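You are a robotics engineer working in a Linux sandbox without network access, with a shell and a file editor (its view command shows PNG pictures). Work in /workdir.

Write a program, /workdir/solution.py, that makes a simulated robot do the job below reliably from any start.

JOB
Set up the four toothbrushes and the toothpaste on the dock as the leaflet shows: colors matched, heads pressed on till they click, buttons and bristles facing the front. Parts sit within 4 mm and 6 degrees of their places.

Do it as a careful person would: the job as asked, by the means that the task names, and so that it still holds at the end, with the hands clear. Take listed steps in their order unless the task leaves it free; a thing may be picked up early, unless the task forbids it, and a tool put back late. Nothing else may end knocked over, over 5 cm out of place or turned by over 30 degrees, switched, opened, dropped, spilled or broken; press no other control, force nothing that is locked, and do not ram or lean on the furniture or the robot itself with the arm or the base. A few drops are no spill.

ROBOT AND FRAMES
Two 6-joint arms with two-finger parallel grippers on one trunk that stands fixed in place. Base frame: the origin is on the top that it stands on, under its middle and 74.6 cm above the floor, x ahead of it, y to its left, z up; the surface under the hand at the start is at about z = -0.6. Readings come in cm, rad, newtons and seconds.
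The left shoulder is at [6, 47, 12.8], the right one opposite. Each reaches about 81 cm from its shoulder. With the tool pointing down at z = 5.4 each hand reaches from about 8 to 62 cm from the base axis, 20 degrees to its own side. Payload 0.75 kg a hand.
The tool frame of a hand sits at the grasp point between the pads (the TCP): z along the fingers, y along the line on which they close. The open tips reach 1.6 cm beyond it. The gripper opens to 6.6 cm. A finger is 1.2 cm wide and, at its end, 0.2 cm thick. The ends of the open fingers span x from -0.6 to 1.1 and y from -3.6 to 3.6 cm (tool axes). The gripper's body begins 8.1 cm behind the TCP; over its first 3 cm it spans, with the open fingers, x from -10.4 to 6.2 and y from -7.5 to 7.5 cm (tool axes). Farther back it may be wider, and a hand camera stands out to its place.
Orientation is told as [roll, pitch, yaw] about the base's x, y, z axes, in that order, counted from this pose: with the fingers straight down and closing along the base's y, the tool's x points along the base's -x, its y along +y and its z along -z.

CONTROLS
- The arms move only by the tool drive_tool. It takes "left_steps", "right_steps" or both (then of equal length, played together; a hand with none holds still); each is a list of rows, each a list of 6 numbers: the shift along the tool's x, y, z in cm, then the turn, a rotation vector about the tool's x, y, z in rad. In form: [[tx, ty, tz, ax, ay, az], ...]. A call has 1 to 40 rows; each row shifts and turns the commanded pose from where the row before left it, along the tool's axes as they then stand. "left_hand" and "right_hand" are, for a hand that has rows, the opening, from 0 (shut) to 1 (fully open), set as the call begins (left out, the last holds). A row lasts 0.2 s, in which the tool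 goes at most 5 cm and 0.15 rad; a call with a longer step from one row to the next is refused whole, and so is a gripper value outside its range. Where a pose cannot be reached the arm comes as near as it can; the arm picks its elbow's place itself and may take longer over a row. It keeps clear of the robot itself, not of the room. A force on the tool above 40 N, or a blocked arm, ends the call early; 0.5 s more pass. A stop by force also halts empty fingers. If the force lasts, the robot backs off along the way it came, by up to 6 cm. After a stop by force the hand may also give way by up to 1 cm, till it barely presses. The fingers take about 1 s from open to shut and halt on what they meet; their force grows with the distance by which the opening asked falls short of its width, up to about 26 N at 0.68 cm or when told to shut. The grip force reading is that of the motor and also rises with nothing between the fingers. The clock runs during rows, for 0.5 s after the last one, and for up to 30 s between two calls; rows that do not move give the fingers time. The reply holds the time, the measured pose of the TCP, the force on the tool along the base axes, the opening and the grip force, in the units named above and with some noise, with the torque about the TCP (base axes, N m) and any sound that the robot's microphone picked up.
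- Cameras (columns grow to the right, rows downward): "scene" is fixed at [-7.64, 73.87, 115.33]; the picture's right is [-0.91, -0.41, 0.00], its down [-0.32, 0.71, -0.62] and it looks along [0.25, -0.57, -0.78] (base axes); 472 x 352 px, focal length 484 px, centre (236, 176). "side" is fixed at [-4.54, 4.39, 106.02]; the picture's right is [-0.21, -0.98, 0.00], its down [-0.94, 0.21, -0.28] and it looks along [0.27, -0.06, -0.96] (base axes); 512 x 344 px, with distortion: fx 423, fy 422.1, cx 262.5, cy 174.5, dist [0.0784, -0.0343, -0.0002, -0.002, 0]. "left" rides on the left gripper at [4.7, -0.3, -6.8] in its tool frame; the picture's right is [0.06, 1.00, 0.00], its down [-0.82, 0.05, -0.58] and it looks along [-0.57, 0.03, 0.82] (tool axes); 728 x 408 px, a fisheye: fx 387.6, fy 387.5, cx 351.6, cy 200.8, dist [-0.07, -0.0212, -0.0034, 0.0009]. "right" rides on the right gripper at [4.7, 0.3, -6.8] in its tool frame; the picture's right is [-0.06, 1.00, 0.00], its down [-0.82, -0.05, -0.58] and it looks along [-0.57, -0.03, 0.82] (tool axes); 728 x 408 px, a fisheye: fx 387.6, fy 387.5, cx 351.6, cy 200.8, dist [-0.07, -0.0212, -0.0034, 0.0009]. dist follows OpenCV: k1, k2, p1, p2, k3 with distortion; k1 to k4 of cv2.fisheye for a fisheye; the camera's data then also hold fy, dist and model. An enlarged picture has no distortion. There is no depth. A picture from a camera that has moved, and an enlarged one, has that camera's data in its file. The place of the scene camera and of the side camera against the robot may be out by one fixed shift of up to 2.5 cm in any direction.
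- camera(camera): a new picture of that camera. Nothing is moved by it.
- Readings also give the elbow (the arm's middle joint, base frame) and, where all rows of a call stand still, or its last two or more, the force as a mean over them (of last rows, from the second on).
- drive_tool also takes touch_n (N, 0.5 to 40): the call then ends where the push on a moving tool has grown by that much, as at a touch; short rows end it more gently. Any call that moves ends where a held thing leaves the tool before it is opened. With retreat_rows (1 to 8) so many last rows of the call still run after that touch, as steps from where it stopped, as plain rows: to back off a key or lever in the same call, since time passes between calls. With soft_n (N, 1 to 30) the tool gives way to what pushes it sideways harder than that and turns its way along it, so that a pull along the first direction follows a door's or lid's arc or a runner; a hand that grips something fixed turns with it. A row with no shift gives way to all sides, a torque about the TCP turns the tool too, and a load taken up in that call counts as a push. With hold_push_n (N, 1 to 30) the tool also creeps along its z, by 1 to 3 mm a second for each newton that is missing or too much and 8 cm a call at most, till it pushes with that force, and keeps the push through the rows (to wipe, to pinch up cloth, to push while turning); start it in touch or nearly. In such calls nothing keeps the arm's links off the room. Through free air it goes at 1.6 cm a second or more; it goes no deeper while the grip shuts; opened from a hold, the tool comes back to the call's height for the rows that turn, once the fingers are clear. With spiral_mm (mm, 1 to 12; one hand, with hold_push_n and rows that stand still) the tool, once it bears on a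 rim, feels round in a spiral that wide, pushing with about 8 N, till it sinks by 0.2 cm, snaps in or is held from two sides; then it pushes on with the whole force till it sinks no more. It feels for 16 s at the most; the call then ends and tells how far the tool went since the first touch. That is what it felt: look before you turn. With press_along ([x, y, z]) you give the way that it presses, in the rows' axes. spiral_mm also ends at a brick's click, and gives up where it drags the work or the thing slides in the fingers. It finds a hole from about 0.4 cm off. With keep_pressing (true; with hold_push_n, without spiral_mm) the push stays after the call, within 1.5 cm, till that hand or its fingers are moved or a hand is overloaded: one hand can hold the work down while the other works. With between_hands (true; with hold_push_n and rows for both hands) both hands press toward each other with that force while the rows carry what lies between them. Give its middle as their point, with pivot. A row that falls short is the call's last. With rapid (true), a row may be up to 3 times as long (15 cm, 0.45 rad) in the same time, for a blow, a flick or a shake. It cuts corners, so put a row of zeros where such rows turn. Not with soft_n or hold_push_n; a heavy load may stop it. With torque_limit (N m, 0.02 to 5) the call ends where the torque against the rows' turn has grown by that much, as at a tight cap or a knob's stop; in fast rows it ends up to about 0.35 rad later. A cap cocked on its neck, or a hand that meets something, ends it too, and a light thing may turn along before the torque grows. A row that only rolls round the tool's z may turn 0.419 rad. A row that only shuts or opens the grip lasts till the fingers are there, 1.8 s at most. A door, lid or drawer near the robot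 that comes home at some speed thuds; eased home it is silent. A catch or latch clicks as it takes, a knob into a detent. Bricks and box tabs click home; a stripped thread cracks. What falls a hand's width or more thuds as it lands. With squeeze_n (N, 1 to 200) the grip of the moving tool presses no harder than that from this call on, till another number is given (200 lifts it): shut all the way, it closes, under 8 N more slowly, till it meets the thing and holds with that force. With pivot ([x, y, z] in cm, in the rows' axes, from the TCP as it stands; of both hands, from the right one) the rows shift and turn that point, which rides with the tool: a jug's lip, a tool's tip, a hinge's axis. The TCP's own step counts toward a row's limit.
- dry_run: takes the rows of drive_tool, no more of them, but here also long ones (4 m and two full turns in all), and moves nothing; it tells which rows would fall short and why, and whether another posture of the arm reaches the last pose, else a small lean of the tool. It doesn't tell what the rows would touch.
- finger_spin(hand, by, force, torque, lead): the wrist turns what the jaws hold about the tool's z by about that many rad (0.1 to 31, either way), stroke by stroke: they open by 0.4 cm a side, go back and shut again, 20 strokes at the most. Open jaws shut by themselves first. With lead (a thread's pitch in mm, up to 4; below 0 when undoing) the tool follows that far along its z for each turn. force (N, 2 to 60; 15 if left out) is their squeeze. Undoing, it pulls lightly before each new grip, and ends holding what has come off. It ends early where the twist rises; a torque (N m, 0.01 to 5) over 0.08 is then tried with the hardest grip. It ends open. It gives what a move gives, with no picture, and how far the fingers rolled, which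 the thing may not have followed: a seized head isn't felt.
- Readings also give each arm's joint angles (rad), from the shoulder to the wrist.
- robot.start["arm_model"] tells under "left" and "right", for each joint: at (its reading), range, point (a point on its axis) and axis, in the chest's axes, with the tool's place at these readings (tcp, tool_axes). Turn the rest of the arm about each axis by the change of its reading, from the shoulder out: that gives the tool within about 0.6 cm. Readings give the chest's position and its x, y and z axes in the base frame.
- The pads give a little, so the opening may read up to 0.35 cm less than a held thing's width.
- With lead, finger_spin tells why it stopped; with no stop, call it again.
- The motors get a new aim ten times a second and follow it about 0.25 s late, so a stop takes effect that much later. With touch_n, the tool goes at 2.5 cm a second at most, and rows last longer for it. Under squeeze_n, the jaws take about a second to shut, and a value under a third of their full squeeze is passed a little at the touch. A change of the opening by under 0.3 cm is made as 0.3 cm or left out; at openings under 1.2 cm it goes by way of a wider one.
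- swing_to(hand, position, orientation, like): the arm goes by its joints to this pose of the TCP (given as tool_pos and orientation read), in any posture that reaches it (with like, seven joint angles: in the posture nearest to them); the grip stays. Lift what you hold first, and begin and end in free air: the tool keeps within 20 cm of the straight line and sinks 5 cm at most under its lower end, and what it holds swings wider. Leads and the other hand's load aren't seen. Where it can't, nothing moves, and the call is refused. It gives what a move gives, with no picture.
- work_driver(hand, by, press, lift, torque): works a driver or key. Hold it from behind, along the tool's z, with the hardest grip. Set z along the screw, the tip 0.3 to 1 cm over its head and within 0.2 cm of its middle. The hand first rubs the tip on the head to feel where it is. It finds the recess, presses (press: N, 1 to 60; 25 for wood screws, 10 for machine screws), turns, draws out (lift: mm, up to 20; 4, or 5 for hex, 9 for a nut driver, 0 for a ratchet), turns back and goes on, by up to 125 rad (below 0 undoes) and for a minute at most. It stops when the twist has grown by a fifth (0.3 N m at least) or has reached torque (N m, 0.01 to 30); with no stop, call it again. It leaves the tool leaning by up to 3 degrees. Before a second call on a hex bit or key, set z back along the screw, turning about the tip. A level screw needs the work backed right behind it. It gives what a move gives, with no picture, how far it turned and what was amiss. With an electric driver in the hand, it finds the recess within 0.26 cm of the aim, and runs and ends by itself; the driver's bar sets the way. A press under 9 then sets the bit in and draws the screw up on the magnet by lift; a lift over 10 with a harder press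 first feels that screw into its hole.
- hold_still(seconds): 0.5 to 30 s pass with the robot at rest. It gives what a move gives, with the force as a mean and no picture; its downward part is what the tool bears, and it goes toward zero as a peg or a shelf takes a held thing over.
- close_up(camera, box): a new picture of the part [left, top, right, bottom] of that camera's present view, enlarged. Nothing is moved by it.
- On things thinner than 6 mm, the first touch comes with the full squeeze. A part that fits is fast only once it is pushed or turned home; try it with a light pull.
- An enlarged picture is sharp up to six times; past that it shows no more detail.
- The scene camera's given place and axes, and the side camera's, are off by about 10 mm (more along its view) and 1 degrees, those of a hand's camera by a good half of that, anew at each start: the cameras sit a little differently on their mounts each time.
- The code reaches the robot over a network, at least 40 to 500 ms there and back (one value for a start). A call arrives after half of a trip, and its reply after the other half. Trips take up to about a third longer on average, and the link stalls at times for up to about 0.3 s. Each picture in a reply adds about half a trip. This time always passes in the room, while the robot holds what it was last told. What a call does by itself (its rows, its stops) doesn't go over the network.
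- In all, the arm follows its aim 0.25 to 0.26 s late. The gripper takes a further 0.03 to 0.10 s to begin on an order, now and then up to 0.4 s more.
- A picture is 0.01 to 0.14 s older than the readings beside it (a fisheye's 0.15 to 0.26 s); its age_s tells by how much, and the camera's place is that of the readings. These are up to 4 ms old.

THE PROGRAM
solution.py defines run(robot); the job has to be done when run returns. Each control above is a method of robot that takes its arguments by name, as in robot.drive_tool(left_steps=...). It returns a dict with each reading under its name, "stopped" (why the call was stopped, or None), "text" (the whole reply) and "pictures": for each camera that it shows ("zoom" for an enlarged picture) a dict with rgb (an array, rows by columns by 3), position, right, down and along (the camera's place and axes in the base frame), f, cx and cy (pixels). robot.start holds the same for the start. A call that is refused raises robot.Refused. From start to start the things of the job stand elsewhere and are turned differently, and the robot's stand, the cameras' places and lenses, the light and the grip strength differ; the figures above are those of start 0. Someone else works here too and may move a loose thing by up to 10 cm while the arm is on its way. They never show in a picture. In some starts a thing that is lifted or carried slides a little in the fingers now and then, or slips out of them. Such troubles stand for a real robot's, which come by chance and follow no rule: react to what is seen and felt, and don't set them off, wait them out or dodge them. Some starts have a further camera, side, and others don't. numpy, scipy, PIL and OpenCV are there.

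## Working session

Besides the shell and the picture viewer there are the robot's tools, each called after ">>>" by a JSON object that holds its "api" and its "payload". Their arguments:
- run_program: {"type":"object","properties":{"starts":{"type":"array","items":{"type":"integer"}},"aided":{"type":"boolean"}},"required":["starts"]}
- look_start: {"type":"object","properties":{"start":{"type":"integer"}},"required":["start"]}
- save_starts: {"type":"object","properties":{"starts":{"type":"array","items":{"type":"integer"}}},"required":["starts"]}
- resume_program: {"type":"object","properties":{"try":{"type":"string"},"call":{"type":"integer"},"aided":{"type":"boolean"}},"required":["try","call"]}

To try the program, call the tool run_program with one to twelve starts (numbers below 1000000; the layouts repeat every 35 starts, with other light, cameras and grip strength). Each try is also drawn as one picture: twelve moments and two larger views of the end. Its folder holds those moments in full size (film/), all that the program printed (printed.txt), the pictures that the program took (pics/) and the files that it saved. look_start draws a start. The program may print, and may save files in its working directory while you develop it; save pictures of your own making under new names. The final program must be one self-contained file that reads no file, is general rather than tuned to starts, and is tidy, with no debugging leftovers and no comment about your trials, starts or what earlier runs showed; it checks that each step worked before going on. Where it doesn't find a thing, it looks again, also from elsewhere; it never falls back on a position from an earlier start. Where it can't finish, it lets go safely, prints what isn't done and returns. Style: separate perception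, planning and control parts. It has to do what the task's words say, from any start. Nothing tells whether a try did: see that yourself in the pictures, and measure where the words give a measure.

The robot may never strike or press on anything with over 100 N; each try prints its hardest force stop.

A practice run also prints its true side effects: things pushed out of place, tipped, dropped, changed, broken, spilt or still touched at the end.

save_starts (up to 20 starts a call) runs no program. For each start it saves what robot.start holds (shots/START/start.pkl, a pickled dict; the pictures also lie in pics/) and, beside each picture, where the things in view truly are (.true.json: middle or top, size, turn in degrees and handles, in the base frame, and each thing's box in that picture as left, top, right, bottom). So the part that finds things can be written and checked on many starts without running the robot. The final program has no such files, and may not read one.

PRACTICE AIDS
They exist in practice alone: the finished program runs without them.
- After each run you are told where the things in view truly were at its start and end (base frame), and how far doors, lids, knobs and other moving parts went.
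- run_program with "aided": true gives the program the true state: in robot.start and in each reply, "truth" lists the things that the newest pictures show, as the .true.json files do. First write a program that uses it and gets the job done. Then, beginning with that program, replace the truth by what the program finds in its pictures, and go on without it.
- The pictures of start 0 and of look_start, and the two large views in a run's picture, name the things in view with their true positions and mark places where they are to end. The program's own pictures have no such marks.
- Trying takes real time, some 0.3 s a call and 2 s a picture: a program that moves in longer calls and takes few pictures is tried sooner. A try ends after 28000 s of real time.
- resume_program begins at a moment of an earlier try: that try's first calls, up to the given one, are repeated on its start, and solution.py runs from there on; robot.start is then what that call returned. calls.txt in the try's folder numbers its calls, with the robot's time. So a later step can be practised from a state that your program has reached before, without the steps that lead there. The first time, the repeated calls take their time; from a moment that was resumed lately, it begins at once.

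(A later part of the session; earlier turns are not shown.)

```bash
cd /workdir && cat src/00_geometry.py src/05_arm.py src/10_shapes.py src/15_models.py
```

```text
"""Set up the toothbrush station: handles, rings, heads, covers and toothpaste, in the leaflet's order.

The file has five parts: geometry and models, perception, planning, control and the job itself.
Lengths are in cm, angles in rad.  A pose is a 4x4 matrix.  A part's frame has its origin in the
middle of its foot, z up its axis and -y toward its front (button, bristles, the dock's FRONT).
"""
from contextlib import suppress
from copy import copy
from functools import cached_property

import cv2
import numpy as np
from scipy.optimize import least_squares
from scipy.sparse.csgraph import dijkstra
from scipy.spatial.transform import Rotation

cv2.setNumThreads(1)
DEG = np.pi / 180
RANDOM = np.random.default_rng(1)


class Setback(Exception):
    """A step did not work out; the caller looks again and tries anew."""


# ======================================================================================
# Geometry
# ======================================================================================

def turn(axis, angle):
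    """Pose(s) turned about the x (0), y (1) or z (2) axis."""
    angle = np.asarray(angle, float)
    pose = np.zeros(angle.shape + (4, 4))
    i, j = (axis + 1) % 3, (axis + 2) % 3
    pose[..., axis, axis] = pose[..., 3, 3] = 1
    pose[..., i, i] = pose[..., j, j] = np.cos(angle)
    pose[..., j, i] = np.sin(angle)
    pose[..., i, j] = -pose[..., j, i]
    return pose


def shift(offset):
    """Pose(s) shifted by the offset."""
    offset = np.asarray(offset, float)
    pose = np.tile(np.eye(4), offset.shape[:-1] + (1, 1))
    pose[..., :3, 3] = offset
    return pose


def up(height):
    return shift([0, 0, height])


def inverse(pose):
    return np.linalg.inv(pose)


def apply(pose, points):
    """Points (n x 3) carried by a pose or by a stack of poses."""
    return points @ np.swapaxes(pose[..., :3, :3], -1, -2) + pose[..., None, :3, 3]


def from_twist(twist):
    """Pose from a shift and a rotation vector."""
    pose = shift(twist[:3])
    pose[:3, :3] = Rotation.from_rotvec(twist[3:]).as_matrix()
    return pose


def to_twist(pose):
    return np.concatenate([pose[..., :3, 3], Rotation.from_matrix(pose[..., :3, :3]).as_rotvec()], -1)


def adjoint(pose):
    """Matrix that takes a small twist from the pose's own frame to the outer frame."""
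    rotation = pose[:3, :3]
    return np.block([[rotation, np.cross(pose[:3, 3], rotation.T).T], [np.zeros((3, 3)), rotation]])


def spread(pose, frame, shifts, turns):
    """Covariance, in the frame of `pose`, of independent shifts and turns along the axes of `frame`."""
    root = adjoint(inverse(pose) @ frame) * np.r_[np.broadcast_to(shifts, 3), np.broadcast_to(turns, 3)]
    return root @ root.T


def norm(vectors):
    return np.sqrt(np.einsum('...i,...i', vectors, vectors))


def unit(vectors):
    return vectors / (norm(vectors)[..., None] + 1e-12)


def wrap(angle):
    return (angle + np.pi) % (2 * np.pi) - np.pi


def yaw_of(pose):
    return np.arctan2(pose[1, 0] - pose[0, 1], pose[0, 0] + pose[1, 1])


def tilt_of(pose):
    return np.arccos(np.clip(pose[2, 2], -1, 1))


def upright(x, y, yaw, z=0.0):
    return shift([x, y, z]) @ turn(2, yaw)


def between(first, last, shares):
    """Poses on the straight way from one pose to another."""
    twist = to_twist(inverse(first) @ last)
    return np.array([first @ from_twist(share * twist) for share in shares])


def grid(low, high, step):
    """Points (x, y) that cover a rectangle."""
    return np.mgrid[low[0]:high[0]:step, low[1]:high[1]:step].reshape(2, -1).T.astype(float)
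# Joint angles are kept in the right arm's sense; MIRROR turns an arm's readings into that.
SIDES = ('left', 'right')
MIRROR = {'left': np.array([-1, 1, 1, -1, 1, -1]), 'right': np.ones(6)}
# The ranges leave out the stretched elbow and the straight wrist, where the tool cannot be steered.
JOINT_LOW = np.array([-2.9, -1.7, 0.45, -2.95, 0.22, -2.95])
JOINT_HIGH = np.array([2.9, 1.17, 2.95, 2.95, 2.15, 2.95])
UPPER_ARM, FOREARM, HAND_LENGTH = np.array([5.955, 0, 30.0]), 30.0, 19.97
FULL_OPENING = 6.6
PINCH = np.array([0.3, 0, 0.7])  # where the pads hold a thing, in the tool's frame
DOWN = turn(1, np.pi)


class Kinematics:
    """An arm's geometry, with its errors: joint offsets and twists of its base and of its camera's mount."""

    ERROR_SIZES = np.repeat([0.015, 0.05, 0.6, 0.01, 0.6, 0.008], 3)

    def __init__(self, shoulder, mount, errors=np.zeros(18)):
        self.offsets = errors[:6]
        self.base = shift(shoulder) @ from_twist(errors[6:12])
        self.mount = mount @ from_twist(errors[12:])

    def links(self, q):
        """Poses of the elbow, the wrist and the tool for joint readings (... x 6)."""
        q = q + self.offsets
        elbow = self.base @ turn(2, q[..., 0]) @ turn(1, q[..., 1]) @ shift(UPPER_ARM)
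        wrist = elbow @ turn(1, q[..., 2] - np.pi / 2) @ shift([FOREARM, 0, 0]) @ turn(0, q[..., 3])
        tool = wrist @ turn(1, q[..., 4]) @ turn(0, q[..., 5]) @ (turn(1, np.pi / 2) @ up(HAND_LENGTH))
        return elbow, wrist, tool

    def tool(self, q):
        return self.links(q)[2]

    def camera(self, q):
        return self.tool(q) @ self.mount

    def angles(self, tool):
        """Joint readings for tool poses, with the wrist bent forward; nan if out of reach."""
        tool = inverse(self.base) @ tool
        wrist = tool[..., :3, 3] - HAND_LENGTH * tool[..., :3, 2]
        upper, crook, span = norm(UPPER_ARM), np.arctan2(UPPER_ARM[0], UPPER_ARM[2]), norm(wrist)
        span = np.where((span > 5) & (span < upper + FOREARM), span, np.nan)
        q0 = np.arctan2(wrist[..., 1], wrist[..., 0])
        q1 = (np.arccos(wrist[..., 2] / span) - crook
              - np.arccos((upper ** 2 + span ** 2 - FOREARM ** 2) / (2 * upper * span)))
        q2 = np.arccos((span ** 2 - upper ** 2 - FOREARM ** 2) / (2 * upper * FOREARM)) + crook
        rest = turn(1, np.pi / 2 - q1 - q2) @ turn(2, -q0) @ tool @ turn(1, -np.pi / 2)
        return np.stack([q0, q1, q2, np.arctan2(rest[..., 1, 0], -rest[..., 2, 0]),
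                         np.arccos(np.clip(rest[..., 0, 0], -1, 1)),
                         np.arctan2(rest[..., 0, 1], rest[..., 0, 2])], -1) - self.offsets


def hand_balls(opening, closing=None):
    """Balls (x, y, z, r) in the tool's frame that cover the hand, and its fingertips' way to a smaller opening."""
    finger = np.array([[0, 0.12, 1.42, 0.2], [0.6, 0.12, 1.42, 0.2], [-0.15, 0.3, 0.9, 0.35], [0.65, 0.3, 0.9, 0.35],
                       [-0.35, 0.5, 0.1, 0.5], [0.7, 0.5, 0.1, 0.5], [-0.6, 0.85, -1, 0.75], [0.8, 0.85, -1, 0.75],
                       [-1, 1.3, -2.5, 1.05], [1, 1.3, -2.5, 1.05], [-1.6, 1.65, -4.5, 1.3], [1.9, 1.65, -4.5, 1.3],
                       [-0.9, 1.7, -6.7, 1.4], [1.1, 1.7, -6.7, 1.4]])
    half = np.vstack([finger + [0, opening / 2, 0, 0], finger[:4] + [0, (closing or opening) / 2, 0, 0],
                      [[-0.6, 6.3, -8.9, 1.7], [0.9, 6.3, -8.9, 1.7], [0.1, 3.4, -9, 2.2], [-9.7, 1, -11.1, 1.9]]])
    middle = [[5.1, 0, -8.2, 1.2], [3.2, 0, -8.5, 0.8], [-6.7, 0, -12.3, 2.5], [-0.4, 0, -11.3, 3.6],
              [0, 0, -15.5, 3.7], [0, 0, -20, 4]]
    return np.vstack([half, half * [1, -1, 1, 1], middle])


def finger_hulls(opening):
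    """Corners of the convex pieces of both fingers, in the tool's frame."""
    slices = [(1.65, -0.25, 0.85, 0, 0.25), (-3.2, -2.3, 2.2, 0.4, 2.5), (-4.6, -2.9, 3.2, 0.5, 2.7),
              (-7.5, -2, 2.3, 0.3, 2.7)]
    return [np.array([[x, side * (y + opening / 2), z] for z, *span in pair for x in span[:2] for y in span[2:]])
            for pair in zip(slices, slices[1:]) for side in (1, -1)]
# ======================================================================================
# Models of the things
# ======================================================================================

class Shape:
    """A thing's build: solids that block, hide and cast outlines, fixed edges such as rims, and probes,
    each two points on the thing and two beside it, by which it is told from its surroundings."""

    def __init__(self, name):
        self.name = name
        self.probes = np.zeros((0, 4, 3))
        self.cones = np.zeros((0, 6))     # x, y, z0, r0, z1, r1
        self.boxes = np.zeros((0, 2, 3))  # low corner, high corner
        self.flanks = np.zeros((0, 6))    # x, y, z, r, dr/dz, weight
        self.marks = np.zeros((0, 7))     # point, tangent, weight

    def lathe(self, profile, step, weight=1.0, at=(0, 0)):
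        """Add a solid of revolution, given as (z, r) pairs."""
        for (z0, r0), (z1, r1) in zip(profile, profile[1:]):
            self.cones = np.vstack([self.cones, [*at, z0, r0, z1, r1]])
            count = round((z1 - z0) / step)
            slope = (r1 - r0) / (z1 - z0)
            for z in z0 + (np.arange(count) + 0.5) * (z1 - z0) / max(count, 1):
                self.flanks = np.vstack([self.flanks, [*at, z, r0 + slope * (z - z0), slope, weight]])
        return self

    def box(self, low, high):
        self.boxes = np.concatenate([self.boxes, [[low, high]]])
        return self

    def loop(self, points, weight=1.0):
        """Add a smooth closed edge through the points."""
        tangents = unit(np.roll(points, -1, 0) - np.roll(points, 1, 0))
        self.marks = np.vstack([self.marks, np.c_[points, tangents, np.full(len(points), weight)]])
        return self

    def rim(self, z, r, count, weight=1.0, at=(0, 0)):
        angles = (np.arange(count) + 0.5) * 2 * np.pi / count
        return self.loop(np.c_[at[0] + r * np.cos(angles), at[1] + r * np.sin(angles), np.full(count, z)], weight)

    def line(self, corners, step, weight=1.0):
        """Add straight edges from corner to corner."""
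        corners = np.array(corners, float)
        for a, b in zip(corners, corners[1:]):
            count = max(1, round(norm(b - a) / step))
            for share in (np.arange(count) + 0.5) / count:
                self.marks = np.vstack([self.marks, [*(a + share * (b - a)), *unit(b - a), weight]])
        return self

    def probe(self, middles, inner, outer, way=(1, 0, 0)):
        """Add probes across the thing."""
        reach = np.outer([inner, -inner, outer, -outer], way)
        self.probes = np.concatenate([self.probes, np.array(middles, float)[:, None] + reach])
        return self

    @cached_property
    def bounds(self):
        x, y, z0, r0, z1, r1 = self.cones.T
        r = np.maximum(r0, r1)
        corners = np.vstack([np.c_[x - r, y - r, z0], np.c_[x + r, y + r, z1], self.boxes.reshape(-1, 3)])
        return np.array([corners.min(0), corners.max(0)])

    @property
    def height(self):
        return self.bounds[1, 2]

    @property
    def corners(self):
        return np.stack(np.meshgrid(*self.bounds.T), -1).reshape(-1, 3)

    def radius(self, z):
        return np.interp(z, self.cones[:, [2, 4]].ravel(), self.cones[:, [3, 5]].ravel())

    def distance(self, points, far):
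        """Distance of points from the solids, up to `far`."""
        near = ((points > self.bounds[0] - far) & (points < self.bounds[1] + far)).all(-1)
        p = points[near][:, None]
        x, y, z0, r0, z1, r1 = self.cones.T
        z = np.clip(p[..., 2], z0, z1)
        outward = np.hypot(p[..., 0] - x, p[..., 1] - y) - r0 - (r1 - r0) * (z - z0) / (z1 - z0)
        result = np.full(points.shape[:-1], float(far))
        result[near] = np.hstack([np.hypot(np.maximum(outward, 0), p[..., 2] - z),
                                  norm(p - np.clip(p, self.boxes[:, 0], self.boxes[:, 1]))]).min(1, initial=far)
        return result

    def edges(self, eye):
        """All edge samples (point, tangent, weight) for an eye in the shape's frame, hidden or not."""
        x, y, z, r, slope, weight = self.flanks.T
        toward = np.arctan2(eye[1] - y, eye[0] - x)
        cosine = (r + slope * (eye[2] - z)) / (np.hypot(eye[0] - x, eye[1] - y) + 1e-9)
        samples = [self.marks]
        for side in (1, -1):
            angle = toward + side * np.arccos(np.clip(cosine, -1, 1))
            c, s = np.cos(angle), np.sin(angle)
            samples.append(np.stack([x + r * c, y + r * s, z, slope * c, slope * s, np.ones_like(z),
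                                     weight * (np.abs(cosine) < 0.95)], 1))
        return np.vstack(samples)

    def outline(self, eye):
        """The edge samples that the shape itself does not hide."""
        samples = self.edges(eye)
        return samples[(samples[:, 6] > 0) & ~self.hides(eye, samples[:, :3], -0.015)]

    def hides(self, eye, points, margin):
        """Which points lie behind the solids, grown by the margin."""
        ray = eye - points + 1e-9
        hidden = np.zeros(len(points), bool)
        if len(self.cones):
            x, y, z0, r0, z1, r1 = self.cones.T
            slope = (r1 - r0) / (z1 - z0)
            (px, py, pz), (dx, dy, dz) = points.T[..., None], ray.T[..., None]
            ta, tb = (z0 - margin - pz) / dz, (z1 + margin - pz) / dz
            first, last = np.maximum(np.minimum(ta, tb), 0), np.minimum(np.maximum(ta, tb), 1)
            radius, growth = r0 + margin + slope * (pz - z0), slope * dz
            a = dx * dx + dy * dy - growth * growth
            b = (px - x) * dx + (py - y) * dy - radius * growth
            c = (px - x) ** 2 + (py - y) ** 2 - radius * radius
            for t in (first, last, np.clip(-b / (a + 1e-12), first, last)):
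                hidden |= ((first < last) & ((a * t + 2 * b) * t + c < 0)).any(1)
        for low, high in self.boxes:
            ta, tb = (low - margin - points) / ray, (high + margin - points) / ray
            hidden |= np.maximum(np.minimum(ta, tb).max(1), 0) < np.minimum(np.maximum(ta, tb).min(1), 1)
        return hidden
COLOURS = ('blue', 'pink', 'green', 'orange')
SOCKET_X = {'blue': -12.5, 'pink': -6.5, 'green': -0.5, 'orange': 5.5, 'teal': 12.2}
SOCKET_FLOOR, SOCKET_TOP = 1.42, 4.2
HANDLE_SHOULDER, RING_HEIGHT, TRAY_TOP = 12.17, 0.7, 0.8
WORK_AREA = (-6, -68), (66, 58)
LEAFLET_LEAN = turn(0, -32 * DEG)


def on_axis(heights):
    return np.outer(heights, [0, 0, 1.0])


def box_corners(low, high):
    return np.stack(np.meshgrid(*zip(low, high)), -1).reshape(-1, 3)


def build_dock():
    shape = Shape('dock')
    for colour, x in SOCKET_X.items():
        outer, inner = (2.285, 1.86) if colour == 'teal' else (1.937, 1.497)
        shape.lathe([(SOCKET_FLOOR, outer), (SOCKET_TOP, outer)], 0.9, 0.5, (x, 0))
        shape.rim(SOCKET_TOP, outer, 20, 0.7, (x, 0)).rim(SOCKET_TOP, inner, 20, 1, (x, 0))
        if colour != 'teal':
            shape.rim(1.62, outer + 0.01, 16, 1, (x, 0)).rim(2.34, outer + 0.01, 16, 1, (x, 0))
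    border = [(13.763 * sx + 2.225 * np.cos(angle), 2.256 * sy + 2.225 * np.sin(angle))
              for quarter, (sx, sy) in enumerate([(1, 1), (-1, 1), (-1, -1), (1, -1)])
              for angle in (quarter + np.linspace(0, 1, 5)) * np.pi / 2]
    for z, weight in ((1.376, 1), (0.287, 0.6)):
        shape.line([(x, y, z) for x, y in border + border[:1]], 1.1, weight)
    for x, y in ((15.9, 2), (13.5, 4.4), (15.1, 3.6)):
        shape.box([-x, -y, 0], [x, y, 1.3])
    shape.probe([(x, 0, 1.5) for x in (-13, -9.5, -3.5, 2.5, 8.7, 13)], 3.2, 6.5, (0, 1, 0))
    return shape.probe([(0, y, 1.5) for y in (-2, 2)], 14.7, 18)


def build_tray():
    shape = Shape('tray').box([-11, -8, 0], [11, 8, TRAY_TOP])
    for z, weight in ((TRAY_TOP, 1), (0.05, 0.4)):
        shape.line([(x, y, z) for x, y in ((11, 8), (-11, 8), (-11, -8), (11, -8), (11, 8))], 1, weight)
    for x in (-8.25, -2.75, 2.75, 8.25):
        shape.lathe([(TRAY_TOP, 0.9), (1.8, 0.9)], 9, at=(x, 5.48)).rim(1.8, 0.9, 12, 1, (x, 5.48))
        shape.lathe([(TRAY_TOP, 0.7), (1.4, 0.7), (1.45, 0.32), (2, 0.32)], 9, at=(x, 0))
        shape.lathe([(TRAY_TOP, 0.18), (2.2, 0.18)], 9, at=(x, -5.5))
    shape.probe([(x, 0, TRAY_TOP) for x in (-9.5, 0, 9.5)], 7, 9.5, (0, 1, 0))
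    return shape.probe([(0, y, TRAY_TOP) for y in (-6.5, -3, 3, 6.5)], 10, 12.5)


def build_leaflet():
    shape = Shape('leaflet').box([-21.1, 0, 0], [21.1, 14, 31])
    shape.line([(-21.1, 0, 28), (-21.1, 0, 0.7), (21.1, 0, 0.7), (21.1, 0, 28)], 1)
    ends = [[(x, 0, z), (x, 0, z + 1.5), (1.2 * x, 0, z), (1.3 * x, 0, z)] for x in (-19.8, 19.8) for z in (2, 5)]
    foot = [[(x, 0, 2.1), (x + 1, 0, 2.4), (x, -1, -0.6), (x + 1, -1.6, -1)] for x in (-19, -10, -2, 8, 18)]
    shape.probes = np.array(ends + foot)
    return shape


def build_handle():
    shape = Shape('handle')
    shape.lathe([(0, 1.44), (3, 1.46), (8.5, 1.455), (10.3, 1.395), (HANDLE_SHOULDER, 1.305)], 0.45)
    shape.lathe([(HANDLE_SHOULDER, 0.556), (12.78, 0.556)], 0.2).lathe([(12.78, 0.24), (14.8, 0.24), (15, 0.12)], 0.2)
    shape.rim(0.05, 1.44, 20, 0.5).rim(2.87, 1.48, 20).rim(3.2, 1.48, 20)
    return shape.rim(HANDLE_SHOULDER, 1.305, 24).rim(12.78, 0.556, 12)


def build_ring():
    shape = Shape('ring').lathe([(0, 1.3), (0.6, 1.3), (RING_HEIGHT, 1.24)], 0.3)
    return shape.rim(0.02, 1.3, 32).rim(0.6, 1.3, 32, 0.6).rim(0.69, 1.245, 32).rim(0.69, 0.66, 20)


def build_head():
    shape = Shape('head')
    shape.lathe([(0, 0.98), (0.44, 0.985), (2.15, 0.585), (3.98, 0.36), (5.4, 0.333)], 0.18)
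    return shape.rim(0.01, 0.98, 24).rim(0.36, 0.99, 24).box([-0.55, -0.8, 5.4], [0.55, 0.42, 7.6])


def build_cover():
    shape = Shape('cover').lathe([(0, 1.28), (7.87, 1.27), (8.4, 0.497)], 0.3)
    return shape.rim(0, 1.28, 20).rim(8.4, 0.497, 10).rim(7.87, 1.27, 16, 0.5)


def build_paste():
    shape = Shape('toothpaste')
    shape.lathe([(0, 1.8), (3.57, 1.81), (10.59, 1.815), (13.78, 1.745), (14.2, 1.39)], 0.5)
    shape.rim(0.15, 1.8, 24, 0.5).rim(3.57, 1.82, 24).rim(10.59, 1.82, 24)
    return shape.rim(11.49, 1.8, 24).rim(14.2, 1.39, 24)


def build_fingertips():
    """The open fingers' edges that their camera sees, in the tool's frame."""
    edge = np.array([[1.592, 4.259, -1.282], [0.767, 3.521, 1.718], [0.767, 3.342, 1.718], [-0.137, 3.281, 1.551],
                     [-1.265, 3.608, -1.449]])
    return Shape('fingertips').line(edge, 0.1).line(edge * [1, -1, 1], 0.1)


FINGERTIPS = build_fingertips()
DOCK, TRAY, LEAFLET = build_dock(), build_tray(), build_leaflet()
HANDLE, RING, HEAD, COVER, PASTE = build_handle(), build_ring(), build_head(), build_cover(), build_paste()
ROUND = np.linspace(0, 2 * np.pi, 40, endpoint=False)
BUTTON = np.c_[0.55 * np.cos(ROUND), np.full(len(ROUND), -1.53), 7.96 + 0.94 * np.sin(ROUND)]
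HANDLE_WITH_BUTTON = build_handle().loop(BUTTON, 1.5)
# The patch that tells a part's front, and the piece that hides it from behind, as corners of convex bodies.
FRONTS = {HANDLE: (BUTTON, np.c_[1.45 * np.cos(ROUND), 1.45 * np.sin(ROUND), np.resize([3, 12], len(ROUND))]),
          HEAD: (box_corners([-0.46, -0.84, 5.52], [0.46, 0, 7.34]), box_corners([-0.52, 0, 5.4], [0.52, 0.4, 7.55]))}
# The heights between which a part wears its colour.
BANDS = {HANDLE: (3.6, 11.6), RING: (0.3, 0.6), HEAD: (0.16, 0.3), COVER: (1, 7), PASTE: (4, 10)}
TRUNK = Shape('trunk').lathe([(0, 6.3), (5, 6.3), (14, 4), (100, 3)], 999)
ARM_BASE = Shape('arm base').box([-22, -10.2, 0], [10.2, 10.2, 1.2]).lathe([(1, 9), (2.5, 6.5), (17, 6)], 999)
ARM_BASE.box([-19, -5, 0], [0, 5, 6])
PARKED_ARM = Shape('parked arm').box([-20, -8, 20], [28, 8, 70])


class Thing:
    """A thing on the table: its shape and colour, its pose (None while unknown) and where on what it belongs."""

    def __init__(self, shape, colour, support=None, seat=None):
        self.shape, self.colour, self.support, self.seat = shape, colour, support, seat
        self.name = f'{colour} {shape.name}'
        self.pose = self.last_place = None
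        self.held = self.front_known = self.clicked = self.done = False

    def lose(self, place):
        """The thing is no longer where it was, but likely near the given place."""
        self.pose, self.last_place = None, place
        self.held = self.front_known = self.clicked = self.done = False

    @property
    def middle(self):
        return apply(self.pose, self.shape.bounds).mean(0)

    @property
    def corners(self):
        return apply(self.pose, self.shape.corners)

    @property
    def goal(self):
        return self.support.pose @ self.seat

    @property
    def offset(self):
        """The pose as seen from the goal."""
        return inverse(self.goal) @ self.pose

    def sits(self, lift=0.0):
        """Whether it stands on its seat, or up to `lift` over it, however it is turned."""
        offset = self.offset
        return norm(offset[:2, 3]) < 0.35 and -0.35 < offset[2, 3] < lift + 0.3 and tilt_of(offset) < 5.5 * DEG


class Scene:
    """All that is known of the table, whose top is the plane z = 0.  `parts` is in the leaflet's order."""

    def __init__(self, shoulders):
        self.dock, self.tray, self.leaflet = Thing(DOCK, 'white'), Thing(TRAY, 'wood'), Thing(LEAFLET, 'white')
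        sockets = {colour: shift([x, 0, SOCKET_FLOOR]) for colour, x in SOCKET_X.items()}
        handles = [Thing(HANDLE, colour, self.dock, sockets[colour]) for colour in COLOURS]
        on_ring = up(HANDLE_SHOULDER + RING_HEIGHT)
        self.steps = [handles,
                      [Thing(RING, handle.colour, handle, up(HANDLE_SHOULDER)) for handle in handles],
                      [Thing(HEAD, handle.colour, handle, on_ring) for handle in handles],
                      [Thing(COVER, 'clear', handle, on_ring) for handle in handles],
                      [Thing(PASTE, 'teal', self.dock, sockets['teal'])]]
        self.parts = sum(self.steps, [])
        self.things = [self.dock, self.tray, self.leaflet] + self.parts
        self.bases = {side: upright(*shoulder[:2], 0) for side, shoulder in shoulders.items()}

    def missing(self):
        return [thing for thing in self.things if thing.pose is None and not thing.held]

    def solids(self, without=()):
        """(shape, pose) of all that stands on the table."""
        things = [(thing.shape, thing.pose) for thing in self.things if thing.pose is not None and thing not in without]
        return things + [(TRUNK, np.eye(4))] + [(ARM_BASE, pose) for pose in self.bases.values()]

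    def screens(self, without=()):
        """The solids that cannot be seen through."""
        return [(shape, pose) for shape, pose in self.solids(without) if shape is not COVER]

    def ground(self, points):
        """The points (x, y) with the height of what a thing would rest on there."""
        points = np.pad(points[:, :2], ((0, 0), (0, 1)))
        for thing, top in ((self.tray, TRAY_TOP), (self.dock, SOCKET_FLOOR)):
            if thing.pose is not None:
                points[(np.abs(apply(inverse(thing.pose), points)) < thing.shape.bounds[1])[:, :2].all(1), 2] = top
        return points
```

```bash
cd /workdir && cat src/20_view.py src/30_fit.py src/35_search.py src/37_detect.py src/38_spin.py
```

```text
# ======================================================================================
# Perception
# ======================================================================================

# Colours as log(red / green) and log(blue / green).
TINTS = {'blue': (-0.6, 0.7), 'pink': (0.24, 0.13), 'green': (-0.6, -0.5), 'orange': (0.42, -0.62),
         'teal': (-1.1, 0.03), 'wood': (0.08, -0.17)}


class View:
    """An undistorted picture with its camera's pose and the colour that white has in that camera.

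    `free` marks the pixels that the fingers leave."""

    def __init__(self, picture, pose, white):
        self.white = white
        light = cv2.GaussianBlur(np.square(picture['rgb'], dtype=np.float32), (0, 0), 0.8)
        self.rgb = np.rint(np.sqrt(light)).astype(np.uint8)
        self.f = picture['f']
        self.centre = np.array([picture['cx'], picture['cy']]) - 0.5
        self.size = np.array(self.rgb.shape[1::-1])
        self.free = np.pad(np.ones(self.size[::-1] - 2, np.uint8), 1)
        self.place(pose)

    def place(self, pose):
        self.pose, self.back, self.eye = pose, inverse(pose), pose[:3, 3]

    def project(self, points):
        local = points @ self.back[:3, :3].T + self.back[:3, 3]
        return local[..., :2] / np.maximum(local[..., 2:], 1e-3) * self.f + self.centre

    def cells(self, x, y, z):
        """Flat indices of the pixels nearest to points in the camera's frame."""
        (width, height), scale = self.size.tolist(), self.f / np.maximum(z, 1)
        column = np.clip(x * scale + float(self.centre[0] + 0.5), 0, width - 1).astype(np.int32)
        return np.clip(y * scale + float(self.centre[1] + 0.5), 0, height - 1).astype(np.int32) * width + column

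    def pixels_at(self, points):
        return self.rgb.reshape(-1, 3)[self.cells(*apply(self.back, points).T)]

    def shows(self, points):
        pixels = self.project(points)
        inside = ((pixels > 3) & (pixels < self.size - 4)).all(-1)
        cells = np.where(inside[..., None], pixels + 0.5, 0).astype(int)
        return inside & (self.free[cells[..., 1], cells[..., 0]] > 0)

    def paint(self, mask, corners, value, margin=0):
        """Set the pixels of a mask that a convex body covers."""
        hull = cv2.convexHull(np.clip(self.project(corners) + 0.5, -2e4, 2e4).astype(np.int32))
        cv2.fillConvexPoly(mask, hull, value)
        return cv2.polylines(mask, [hull], True, value, int(2 * margin) + 1)

    def cue(self, colour, rgb=None):
        """How well each pixel, or each of the given ones, goes with a colour, from 0 to 1."""
        rgb = (self.rgb if rgb is None else rgb) * np.float32(self.white.mean() / self.white)
        logs = np.log(rgb + 8)
        if colour == 'white':
            grey = np.minimum(np.minimum(logs[..., 0], logs[..., 1]), logs[..., 2])
            return np.clip(0.5 * grey - 1.8 - np.abs(logs[..., 2] - logs[..., 0]), 0, 1)
        tint = np.float32(TINTS[colour])
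        chroma = logs[..., ::2] - logs[..., 1:2]
        along, aside = chroma @ tint / (tint @ tint), chroma @ (tint[::-1] * np.float32([1, -1])) / (tint @ tint)
        return np.clip(np.minimum(along, 1) - np.maximum(np.abs(aside) - 0.2 * along, 0), 0, 1)

    @cached_property
    def grain(self):
        """Each pixel's edge as a complex number: its strength (0 to 1), at twice the angle at which it runs."""
        logs = cv2.GaussianBlur(np.log(self.rgb + np.float32(30)), (0, 0), 1)
        x, y = cv2.Sobel(logs, -1, 1, 0), cv2.Sobel(logs, -1, 0, 1)
        field = cv2.GaussianBlur(np.dstack([(y * y - x * x).sum(2), -2 * (x * y).sum(2)]), (0, 0), 1.4)
        return (field[..., 0] + 1j * field[..., 1]) / (norm(field) + 0.002)

    def edges_across(self, pixels, normals, reach, keep=5):
        """Offsets and strengths (0 to 1) of the clearest edges on a line across each pixel."""
        across = np.arange(-reach - 2, reach + 3)[None, :, None] * normals[:, None] + pixels[:, None]
        along = normals[:, None, ::-1] * [1, -1]
        lines = [cv2.remap(self.rgb, (across + side * along).astype(np.float32), None, cv2.INTER_LINEAR,
                           borderMode=cv2.BORDER_REPLICATE).astype(np.float32) for side in (-3, -1, 1, 3)]
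        mean = sum(lines) / 4
        light = mean ** 2.4
        rise = norm(light[:, 2:] - light[:, :-2])
        askew = norm(lines[3] - lines[0])[:, 2:-2] / 3
        before, here, after = rise[:, :-2], rise[:, 1:-1], rise[:, 2:]
        contrast = np.maximum(norm(mean[:, 3:-1] - mean[:, 1:-3]) - askew, 0) / (mean[:, 2:-2].mean(2) + 60)
        strength = np.where((here > before) & (here >= after), contrast ** 2 / (contrast ** 2 + 0.03 ** 2), 0)
        offset = np.arange(-reach, reach + 1) + 0.5 * (after - before) / np.maximum(2 * here - before - after, 1e-3)
        best = np.argsort(strength * (np.abs(np.arange(-reach, reach + 1)) * 0.3 / reach - 1), 1)[:, :keep]
        strength = np.take_along_axis(strength, best, 1)
        return np.where(strength > 0, np.take_along_axis(offset, best, 1), 0).astype(np.float32), strength
class Fit:
    """Where a shape was found: pose, its covariance, the share of its edges that were seen (score),
    and the share that could be seen at all (shown)."""

    def __init__(self, pose, cov, score, shown):
        self.pose, self.cov, self.score, self.shown = pose, cov, score, shown

    def good(self, shown):
        return self.score > 0.55 and self.shown > shown


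def hidden(eye, points, screens):
    """Which points lie behind one of the screens, given as (shape, pose)."""
    result = np.zeros(len(points), bool)
    for shape, pose in screens:
        local = apply(inverse(pose), np.vstack([eye, points]))
        if (local.min(0) < shape.bounds[1]).all() and (local.max(0) > shape.bounds[0]).all():
            result |= shape.hides(local[0], local[1:], 0.03)
    return result


def visible_edges(view, shape, pose, screens):
    """Edge samples of a shape that a view can show, and the share that they are of its outline."""
    samples = shape.outline(apply(inverse(pose), view.eye[None])[0])
    points = apply(pose, samples[:, :3])
    seen = view.shows(points)
    if seen.any():
        seen[seen] = ~hidden(view.eye, points[seen], screens)
    return samples[seen], samples[seen, 6].sum() / (samples[:, 6].sum() + 1e-9)


def edge_motion(view, pose, samples):
    """Pixels and picture normals of edge samples, and how a twist of the pose moves them along these."""
    relative = view.back @ pose
    points = apply(relative, samples[:, :3])
    tangents = samples[:, 3:6] @ relative[:3, :3].T
    flat = points[:, :2] / points[:, 2:]
    along = unit(tangents[:, :2] - flat * tangents[:, 2:])
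    normals = np.stack([-along[:, 1], along[:, 0]], 1)
    pull = (np.c_[normals, -(normals * flat).sum(1)] * view.f / points[:, 2:]) @ relative[:3, :3]
    return flat * view.f + view.centre, normals, np.c_[pull, np.cross(samples[:, :3], pull)]


def align(motion, offsets, strengths, weights, pull, starts, width):
    """Slide edge samples onto picture edges from several starts; return the best step and its information.

    Steps are in units of the prior's deviations, and `pull` is where the prior's middle lies."""
    trust = 60 / max(weights.sum(), 40)
    squares = (motion[:, :, None] * motion[:, None, :]).reshape(len(motion), -1)
    steps = starts
    for sigma in np.geomspace(max(width, 1.5), 1.2, 9 if width > 3 else 4):
        gaps = offsets - (steps @ motion.T).astype(np.float32)[..., None]
        shares = strengths * np.exp(gaps * gaps * np.float32(-0.5 / sigma ** 2))
        match = shares.max(2)
        shares *= (weights * trust / (shares.sum(2) + 0.25))[..., None] / sigma
        information = (shares.sum(2) @ squares).reshape(-1, 6, 6) + np.eye(6)
        steps = np.linalg.solve(information, ((shares * offsets).sum(2) @ motion + pull)[..., None])[..., 0]
    best = np.argmax(match @ weights / weights.sum() - 0.004 * ((steps - pull) ** 2).sum(1))
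    return steps[best], information[best], match[best] @ weights / weights.sum()


def fit_shape(views, shape, pose, cov, screens=(), tries=40):
    """Fit a shape to the edges in the views, near a pose with the given covariance.

    `screens` lists (shape, pose) of things that may hide it."""
    values, vectors = np.linalg.eigh(cov)
    root = vectors * np.sqrt(np.maximum(values, 1e-12))
    scatter = np.random.default_rng(0).normal(size=(tries, 6)) * 1.2
    scatter[0] = 0
    gone = np.zeros(6)
    for scale, count in ((1, tries), (0.25, max(1, tries // 4)), (0, 1)):
        found, shown = [], 0
        for view in views:
            samples, share = visible_edges(view, shape, pose, screens)
            if len(samples) >= 8:
                pixels, normals, motion = edge_motion(view, pose, samples)
                motion = motion @ root
                reach = int(np.clip(2.8 * scale * np.percentile(norm(motion), 80), 6, 110))
                found.append((motion, *view.edges_across(pixels, normals, reach), samples[:, 6]))
                shown = max(shown, share)
        if not found:
            return Fit(pose, cov, 0.0, 0.0)
        motion, offsets, strengths, weights = (np.concatenate(column) for column in zip(*found))
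        width = min(0.6 * scale * np.median(norm(motion)), 25)
        step, information, score = align(motion, offsets, strengths, weights, -gone, scale * scatter[:count], width)
        pose = pose @ from_twist(root @ step)
        gone += step
    return Fit(pose, root @ np.linalg.inv(information) @ root.T, score, shown)
def standing(count=1):
    """Upright stances, evenly turned."""
    return turn(2, np.arange(count) * 2 * np.pi / count)


TURNS = standing(36)


def lying(shape, count, tilt=np.pi / 2):
    """Stances of a slender thing on its side, with its middle over the origin."""
    foot = shape.radius(0) * np.sin(tilt)
    return standing(count) @ shift([-shape.height / 2 * np.sin(tilt), 0, foot]) @ turn(1, tilt)


def stances_of(shape):
    """The ways a thing may rest: lists of stances, each with how far it may be shifted and turned from them."""
    if shape in (DOCK, TRAY):
        return [(standing(72)[:36], [0.6, 0.6, 0.1], [0.003, 0.003, 0.04])]
    if shape is LEAFLET:
        return [(standing(120)[65:115] @ LEAFLET_LEAN, [0.8, 0.8, 0.1], [0.02, 0.02, 0.03])]
    if shape is RING:
        return [(np.array([up(0), up(0.6)]), 0.25, [0.05, 0.05, 0.001])]
    erect = (standing(), [0.3, 0.3, 0.15], [0.01, 0.01, 0.001])
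    if shape is HEAD:
        flat = lying(HEAD, 36, 94 * DEG)
        return [erect, (np.vstack([flat, up(0.6) @ flat]), 0.35, 0.12)]
    return [erect, (lying(shape, 48), [0.4, 0.4, 0.3], 0.07)]


def peaks(scores, stances, places, count, least):
    """Poses at the highest scores (by stance and place) that lie apart."""
    best, poses = scores.max(0), []
    while len(poses) < count and best.max(initial=0) > least:
        place = np.argmax(best)
        poses.append(shift(places[place]) @ stances[np.argmax(scores[:, place])])
        best[norm(places - places[place]) < 1.8] = 0
    return poses


def scan_contrast(views, thing, stances, places, count):
    """The likeliest poses of a large thing: where its colour shows on its probes and not beside them."""
    total, shown = np.zeros((2, len(stances), len(places)), np.float32)
    for view in views:
        near = np.flatnonzero((np.abs(view.project(places) - view.size / 2) < 0.58 * view.size).all(1))
        origins = apply(view.back, places[near]).T.astype(np.float32)
        cue = np.where(view.free > 0, view.cue(thing.colour), np.float32(-1))
        for index, stance in enumerate(stances):
            probes = (thing.shape.probes @ (view.back @ stance)[:3, :3].T).astype(np.float32)
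            values = cue.take(view.cells(*(probes.T[..., None] + origins[:, None, None])))
            seen = values.min(0) >= 0
            total[index, near] += (np.clip(4 * (values[:2].min(0) - values[2:].max(0)), 0, 1) * seen).mean(0)
            shown[index, near] += seen.mean(0)
    return peaks(total / (shown + 0.7), stances, places, count, 0.1)


def outline_match(view, grain, samples, stance, places):
    """How well the picture's edges run along the outline of a round part, in one stance at each of the places.

    `samples` are points and tangents of the outline as seen from the part's front."""
    axis = (view.back @ stance)[:3, 2].astype(np.float32)
    origins = apply(view.back, places + stance[:3, 3]).astype(np.float32)
    across = unit(np.cross(origins, axis))
    frames = np.stack([across, np.cross(axis, across), np.broadcast_to(axis, across.shape), origins]).transpose(2, 0, 1)
    x, y, z = np.c_[samples[:, :3], np.ones(len(samples))].astype(np.float32) @ frames
    dx, dy, dz = samples[:, 3:6].astype(np.float32) @ frames[:, :3]
    dx, dy = dx * z - x * dz, dy * z - y * dz
    edges = grain.take(view.cells(x, y, z))
    return ((edges.real * (dx * dx - dy * dy) + edges.imag * 2 * dx * dy) / (dx * dx + dy * dy + 1e-9)).mean(0)


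def scan_outlines(view, grain, shape, stances, places, count):
    """The likeliest poses of a round part, among the given stances at the given places."""
    samples = shape.outline(np.array([0, -20, 35] if tilt_of(stances[0]) < 1 else [0, -35, shape.height / 2]))
    samples = samples[np.linspace(0, len(samples) - 1, 36).astype(int)]
    middles = apply(view.back, places + (stances[0] @ up(shape.height / 2))[:3, 3])
    busy = cv2.blur(np.abs(grain), (45, 45)) * view.free
    places = places[(busy.take(view.cells(*middles.T)) > 0.2) & (norm(middles) < 52)]
    scores = np.array([outline_match(view, grain, samples, stance, places) for stance in stances])
    return peaks(scores, stances, places, count, 0.58)
def best_views(views, points, screens, count):
    """The views that show the points largest."""
    def merit(view):
        seen = view.shows(points) & ~hidden(view.eye, points, screens)
        return seen.mean() ** 2 * view.f / norm(points.mean(0) - view.eye)

    merits = np.array([merit(view) for view in views])
    return [views[index] for index in np.argsort(-merits)[:count] if merits[index] > 0.4 * merits.max()]


def find_large(views, thing, screens=(), slack=(0, 0)):
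    """The best fit of the dock, the tray or the leaflet; `slack` is what the cameras' height and tilt may be off."""
    (stances, shifts, turns), = stances_of(thing.shape)
    shifts, turns = np.add(shifts, [0, 0, slack[0]]), np.add(turns, [slack[1], slack[1], 0])
    fits = [Fit(None, None, 0.0, 0.0)]
    for pose in scan_contrast(views, thing, stances, np.pad(grid(*WORK_AREA, 1), ((0, 0), (0, 1))), 3):
        chosen = best_views(views, apply(pose, thing.shape.probes[:, :2].reshape(-1, 3)), screens, 4)
        for start in pose @ standing(1 if thing.shape is LEAFLET else 2):
            fits.append(fit_shape(chosen, thing.shape, start, spread(start, shift(start[:3, 3]), shifts, turns),
                                  screens, tries=80 // max(len(chosen), 1)))
    return max(fits, key=lambda fit: fit.score * (fit.shown > 0.5))


def unexplained_grain(view, scene):
    """The view's edges without those of the things that are known."""
    mask = view.free.copy()
    for shape, pose in scene.solids([scene.tray]):
        corners = apply(pose, shape.corners * [1, shape is not LEAFLET, 1])
        if shape not in (TRUNK, ARM_BASE) and (apply(view.back, corners)[:, 2] > 0).any():
            view.paint(mask, corners, 0)
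    return view.grain * mask


def guesses(view, scene, shape):
    """Poses, with their covariances, at which the view may show a missing part of the shape."""
    places = scene.ground(grid(*WORK_AREA, 0.33))
    for stances, shifts, turns in stances_of(shape):
        wanted = sum(part.shape is shape for part in scene.missing())
        if wanted:
            for pose in scan_outlines(view, unexplained_grain(view, scene), shape, stances, places, wanted + 2):
                yield pose, spread(pose, shift((pose @ up(shape.height / 2))[:3, 3]), shifts, turns)


def overlaps(shape, pose, solids):
    """Whether a part in this pose would stand inside one of the solids."""
    points = apply(pose, on_axis(np.linspace(0.2, 0.8, 5) * shape.height))
    return any((other.distance(apply(inverse(place), points), 1) < 0.15).mean() > 0.3 for other, place in solids)


def colour_of(view, shape, pose):
    """The colour that a part wears, or 'clear' if it shows none."""
    eye = apply(inverse(pose), view.eye[None])[0]
    heights, angles = (values.ravel() for values in np.meshgrid(
        np.linspace(*BANDS[shape], 5), np.arctan2(eye[1], eye[0]) + np.linspace(-0.8, 0.8, 9)))
    radii = 0.99 * shape.radius(heights)
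    points = apply(pose, np.c_[radii * np.cos(angles), radii * np.sin(angles), heights])
    rgb = view.pixels_at(points)
    shares = {colour: np.median(view.cue(colour, rgb)) for colour in COLOURS + ('teal',)}
    LOG('   colour', np.median(np.log(rgb[:, ::2] / view.white[::2] * view.white.mean() + 8) - np.log(rgb[:, 1:2] / view.white[1] * view.white.mean() + 8), 0), np.array(list(shares.values())))
    return max(shares, key=shares.get) if max(shares.values()) > (0.7 if shape is COVER else 0.35) else 'clear'


def fit_again(view, thing, screens, slack):
    """Fit a thing near where it is known to be, `slack` being how far it may have shifted."""
    pose, shape = thing.pose, thing.shape
    if tilt_of(pose) > 6 * DEG:
        return fit_shape([view], shape, pose, spread(pose, shift(thing.middle), [slack, slack, 0.2], 0.05), screens)
    pose = upright(*pose[:2, 3], yaw_of(pose), pose[2, 3])
    turns = [0.003, 0.003, slack / 15] if thing.support is None else [0.03 if shape is RING else 0.012] * 2 + [1e-4]
    return fit_shape([view], shape, pose, spread(pose, pose, [slack, slack, 0.12], turns), screens)


def fit_in_hand(view, shape, tool, in_hand):
    """Fit a held part, first close to where it was in the hand, then as if it had slid."""
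    pose = tool @ in_hand
    for slack in (1, 3):
        fit = fit_shape([view], shape, pose, spread(pose, tool @ shift(PINCH), [0.2 * slack, 0.06, 0.2 * slack],
                                                   [0.025, 0.06 * slack, 0.025]), tries=40 * slack)
        if fit.score > 0.7:
            break
    return fit
def front_mask(view, shape, pose):
    """The pixels that show a part's button or bristles."""
    patch, shield = FRONTS[shape]
    mask = view.paint(np.zeros_like(view.free), apply(pose, patch), 1)
    if apply(inverse(pose), view.eye[None])[0, 1] > patch[:, 1].max():
        view.paint(mask, apply(pose, shield), 0)
    return mask & view.free


def front_evidence(view, shape, colour, pose):
    """For each of the TURNS of a part, the area (cm2) that looks like its front, less the area that does not."""
    cue = view.cue(colour)
    odds = np.clip(4 * (cue - 0.6) if shape is HEAD else 4 * (0.4 - cue), -1, 1)
    masks = (front_mask(view, shape, turned) for turned in pose @ TURNS)
    pixel = norm(apply(pose, FRONTS[shape][0]).mean(0) - view.eye) / view.f
    return np.array([cv2.mean(odds, mask)[0] * cv2.countNonZero(mask) for mask in masks]) * pixel ** 2


def tuft_turn(view, pose):
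    """The small turn about its axis that lines a head up with the streaks of its tufts."""
    rows, columns = np.nonzero(front_mask(view, HEAD, pose))
    grey = cv2.GaussianBlur(view.rgb.astype(np.float32).sum(2), (0, 0), 1)
    slopes = np.stack([cv2.Scharr(grey, -1, 1, 0)[rows, columns], cv2.Scharr(grey, -1, 0, 1)[rows, columns]], 1)
    flat = (np.c_[columns, rows] - view.centre) / view.f
    planes = unit(np.c_[slopes, -(slopes * flat).sum(1)]) @ (view.back @ pose)[:3, :3]
    angles = np.arange(-20, 20, 0.25) * DEG
    askew = planes[:, :2] @ [-np.sin(angles), np.cos(angles)]
    return angles[np.argmax(np.sqrt(norm(slopes)) @ np.exp(-0.5 * (askew / 0.05) ** 2))]


def fine_turn(view, shape, pose, screens):
    """The small turn that brings a part's pose onto its front; None if the view does not serve for that."""
    patch = apply(pose, FRONTS[shape][0])
    x, y, z = unit(view.eye - patch.mean(0)) @ pose[:3, :3]
    LOG('  from', np.arctan2(x, -y) / DEG, np.arcsin(z) / DEG)
    if not view.shows(patch).all() or hidden(view.eye, patch, screens).any():
        return None
    if shape is HEAD:
        return tuft_turn(view, pose) if z > 0.3 and y < 0.4 else None
    if -y < abs(x) or z > 0.82:
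        return None
    fit = fit_shape([view], HANDLE_WITH_BUTTON, pose, spread(pose, pose, 0.03, [0.003, 0.003, 0.1]), screens)
    return yaw_of(inverse(pose) @ fit.pose)
```

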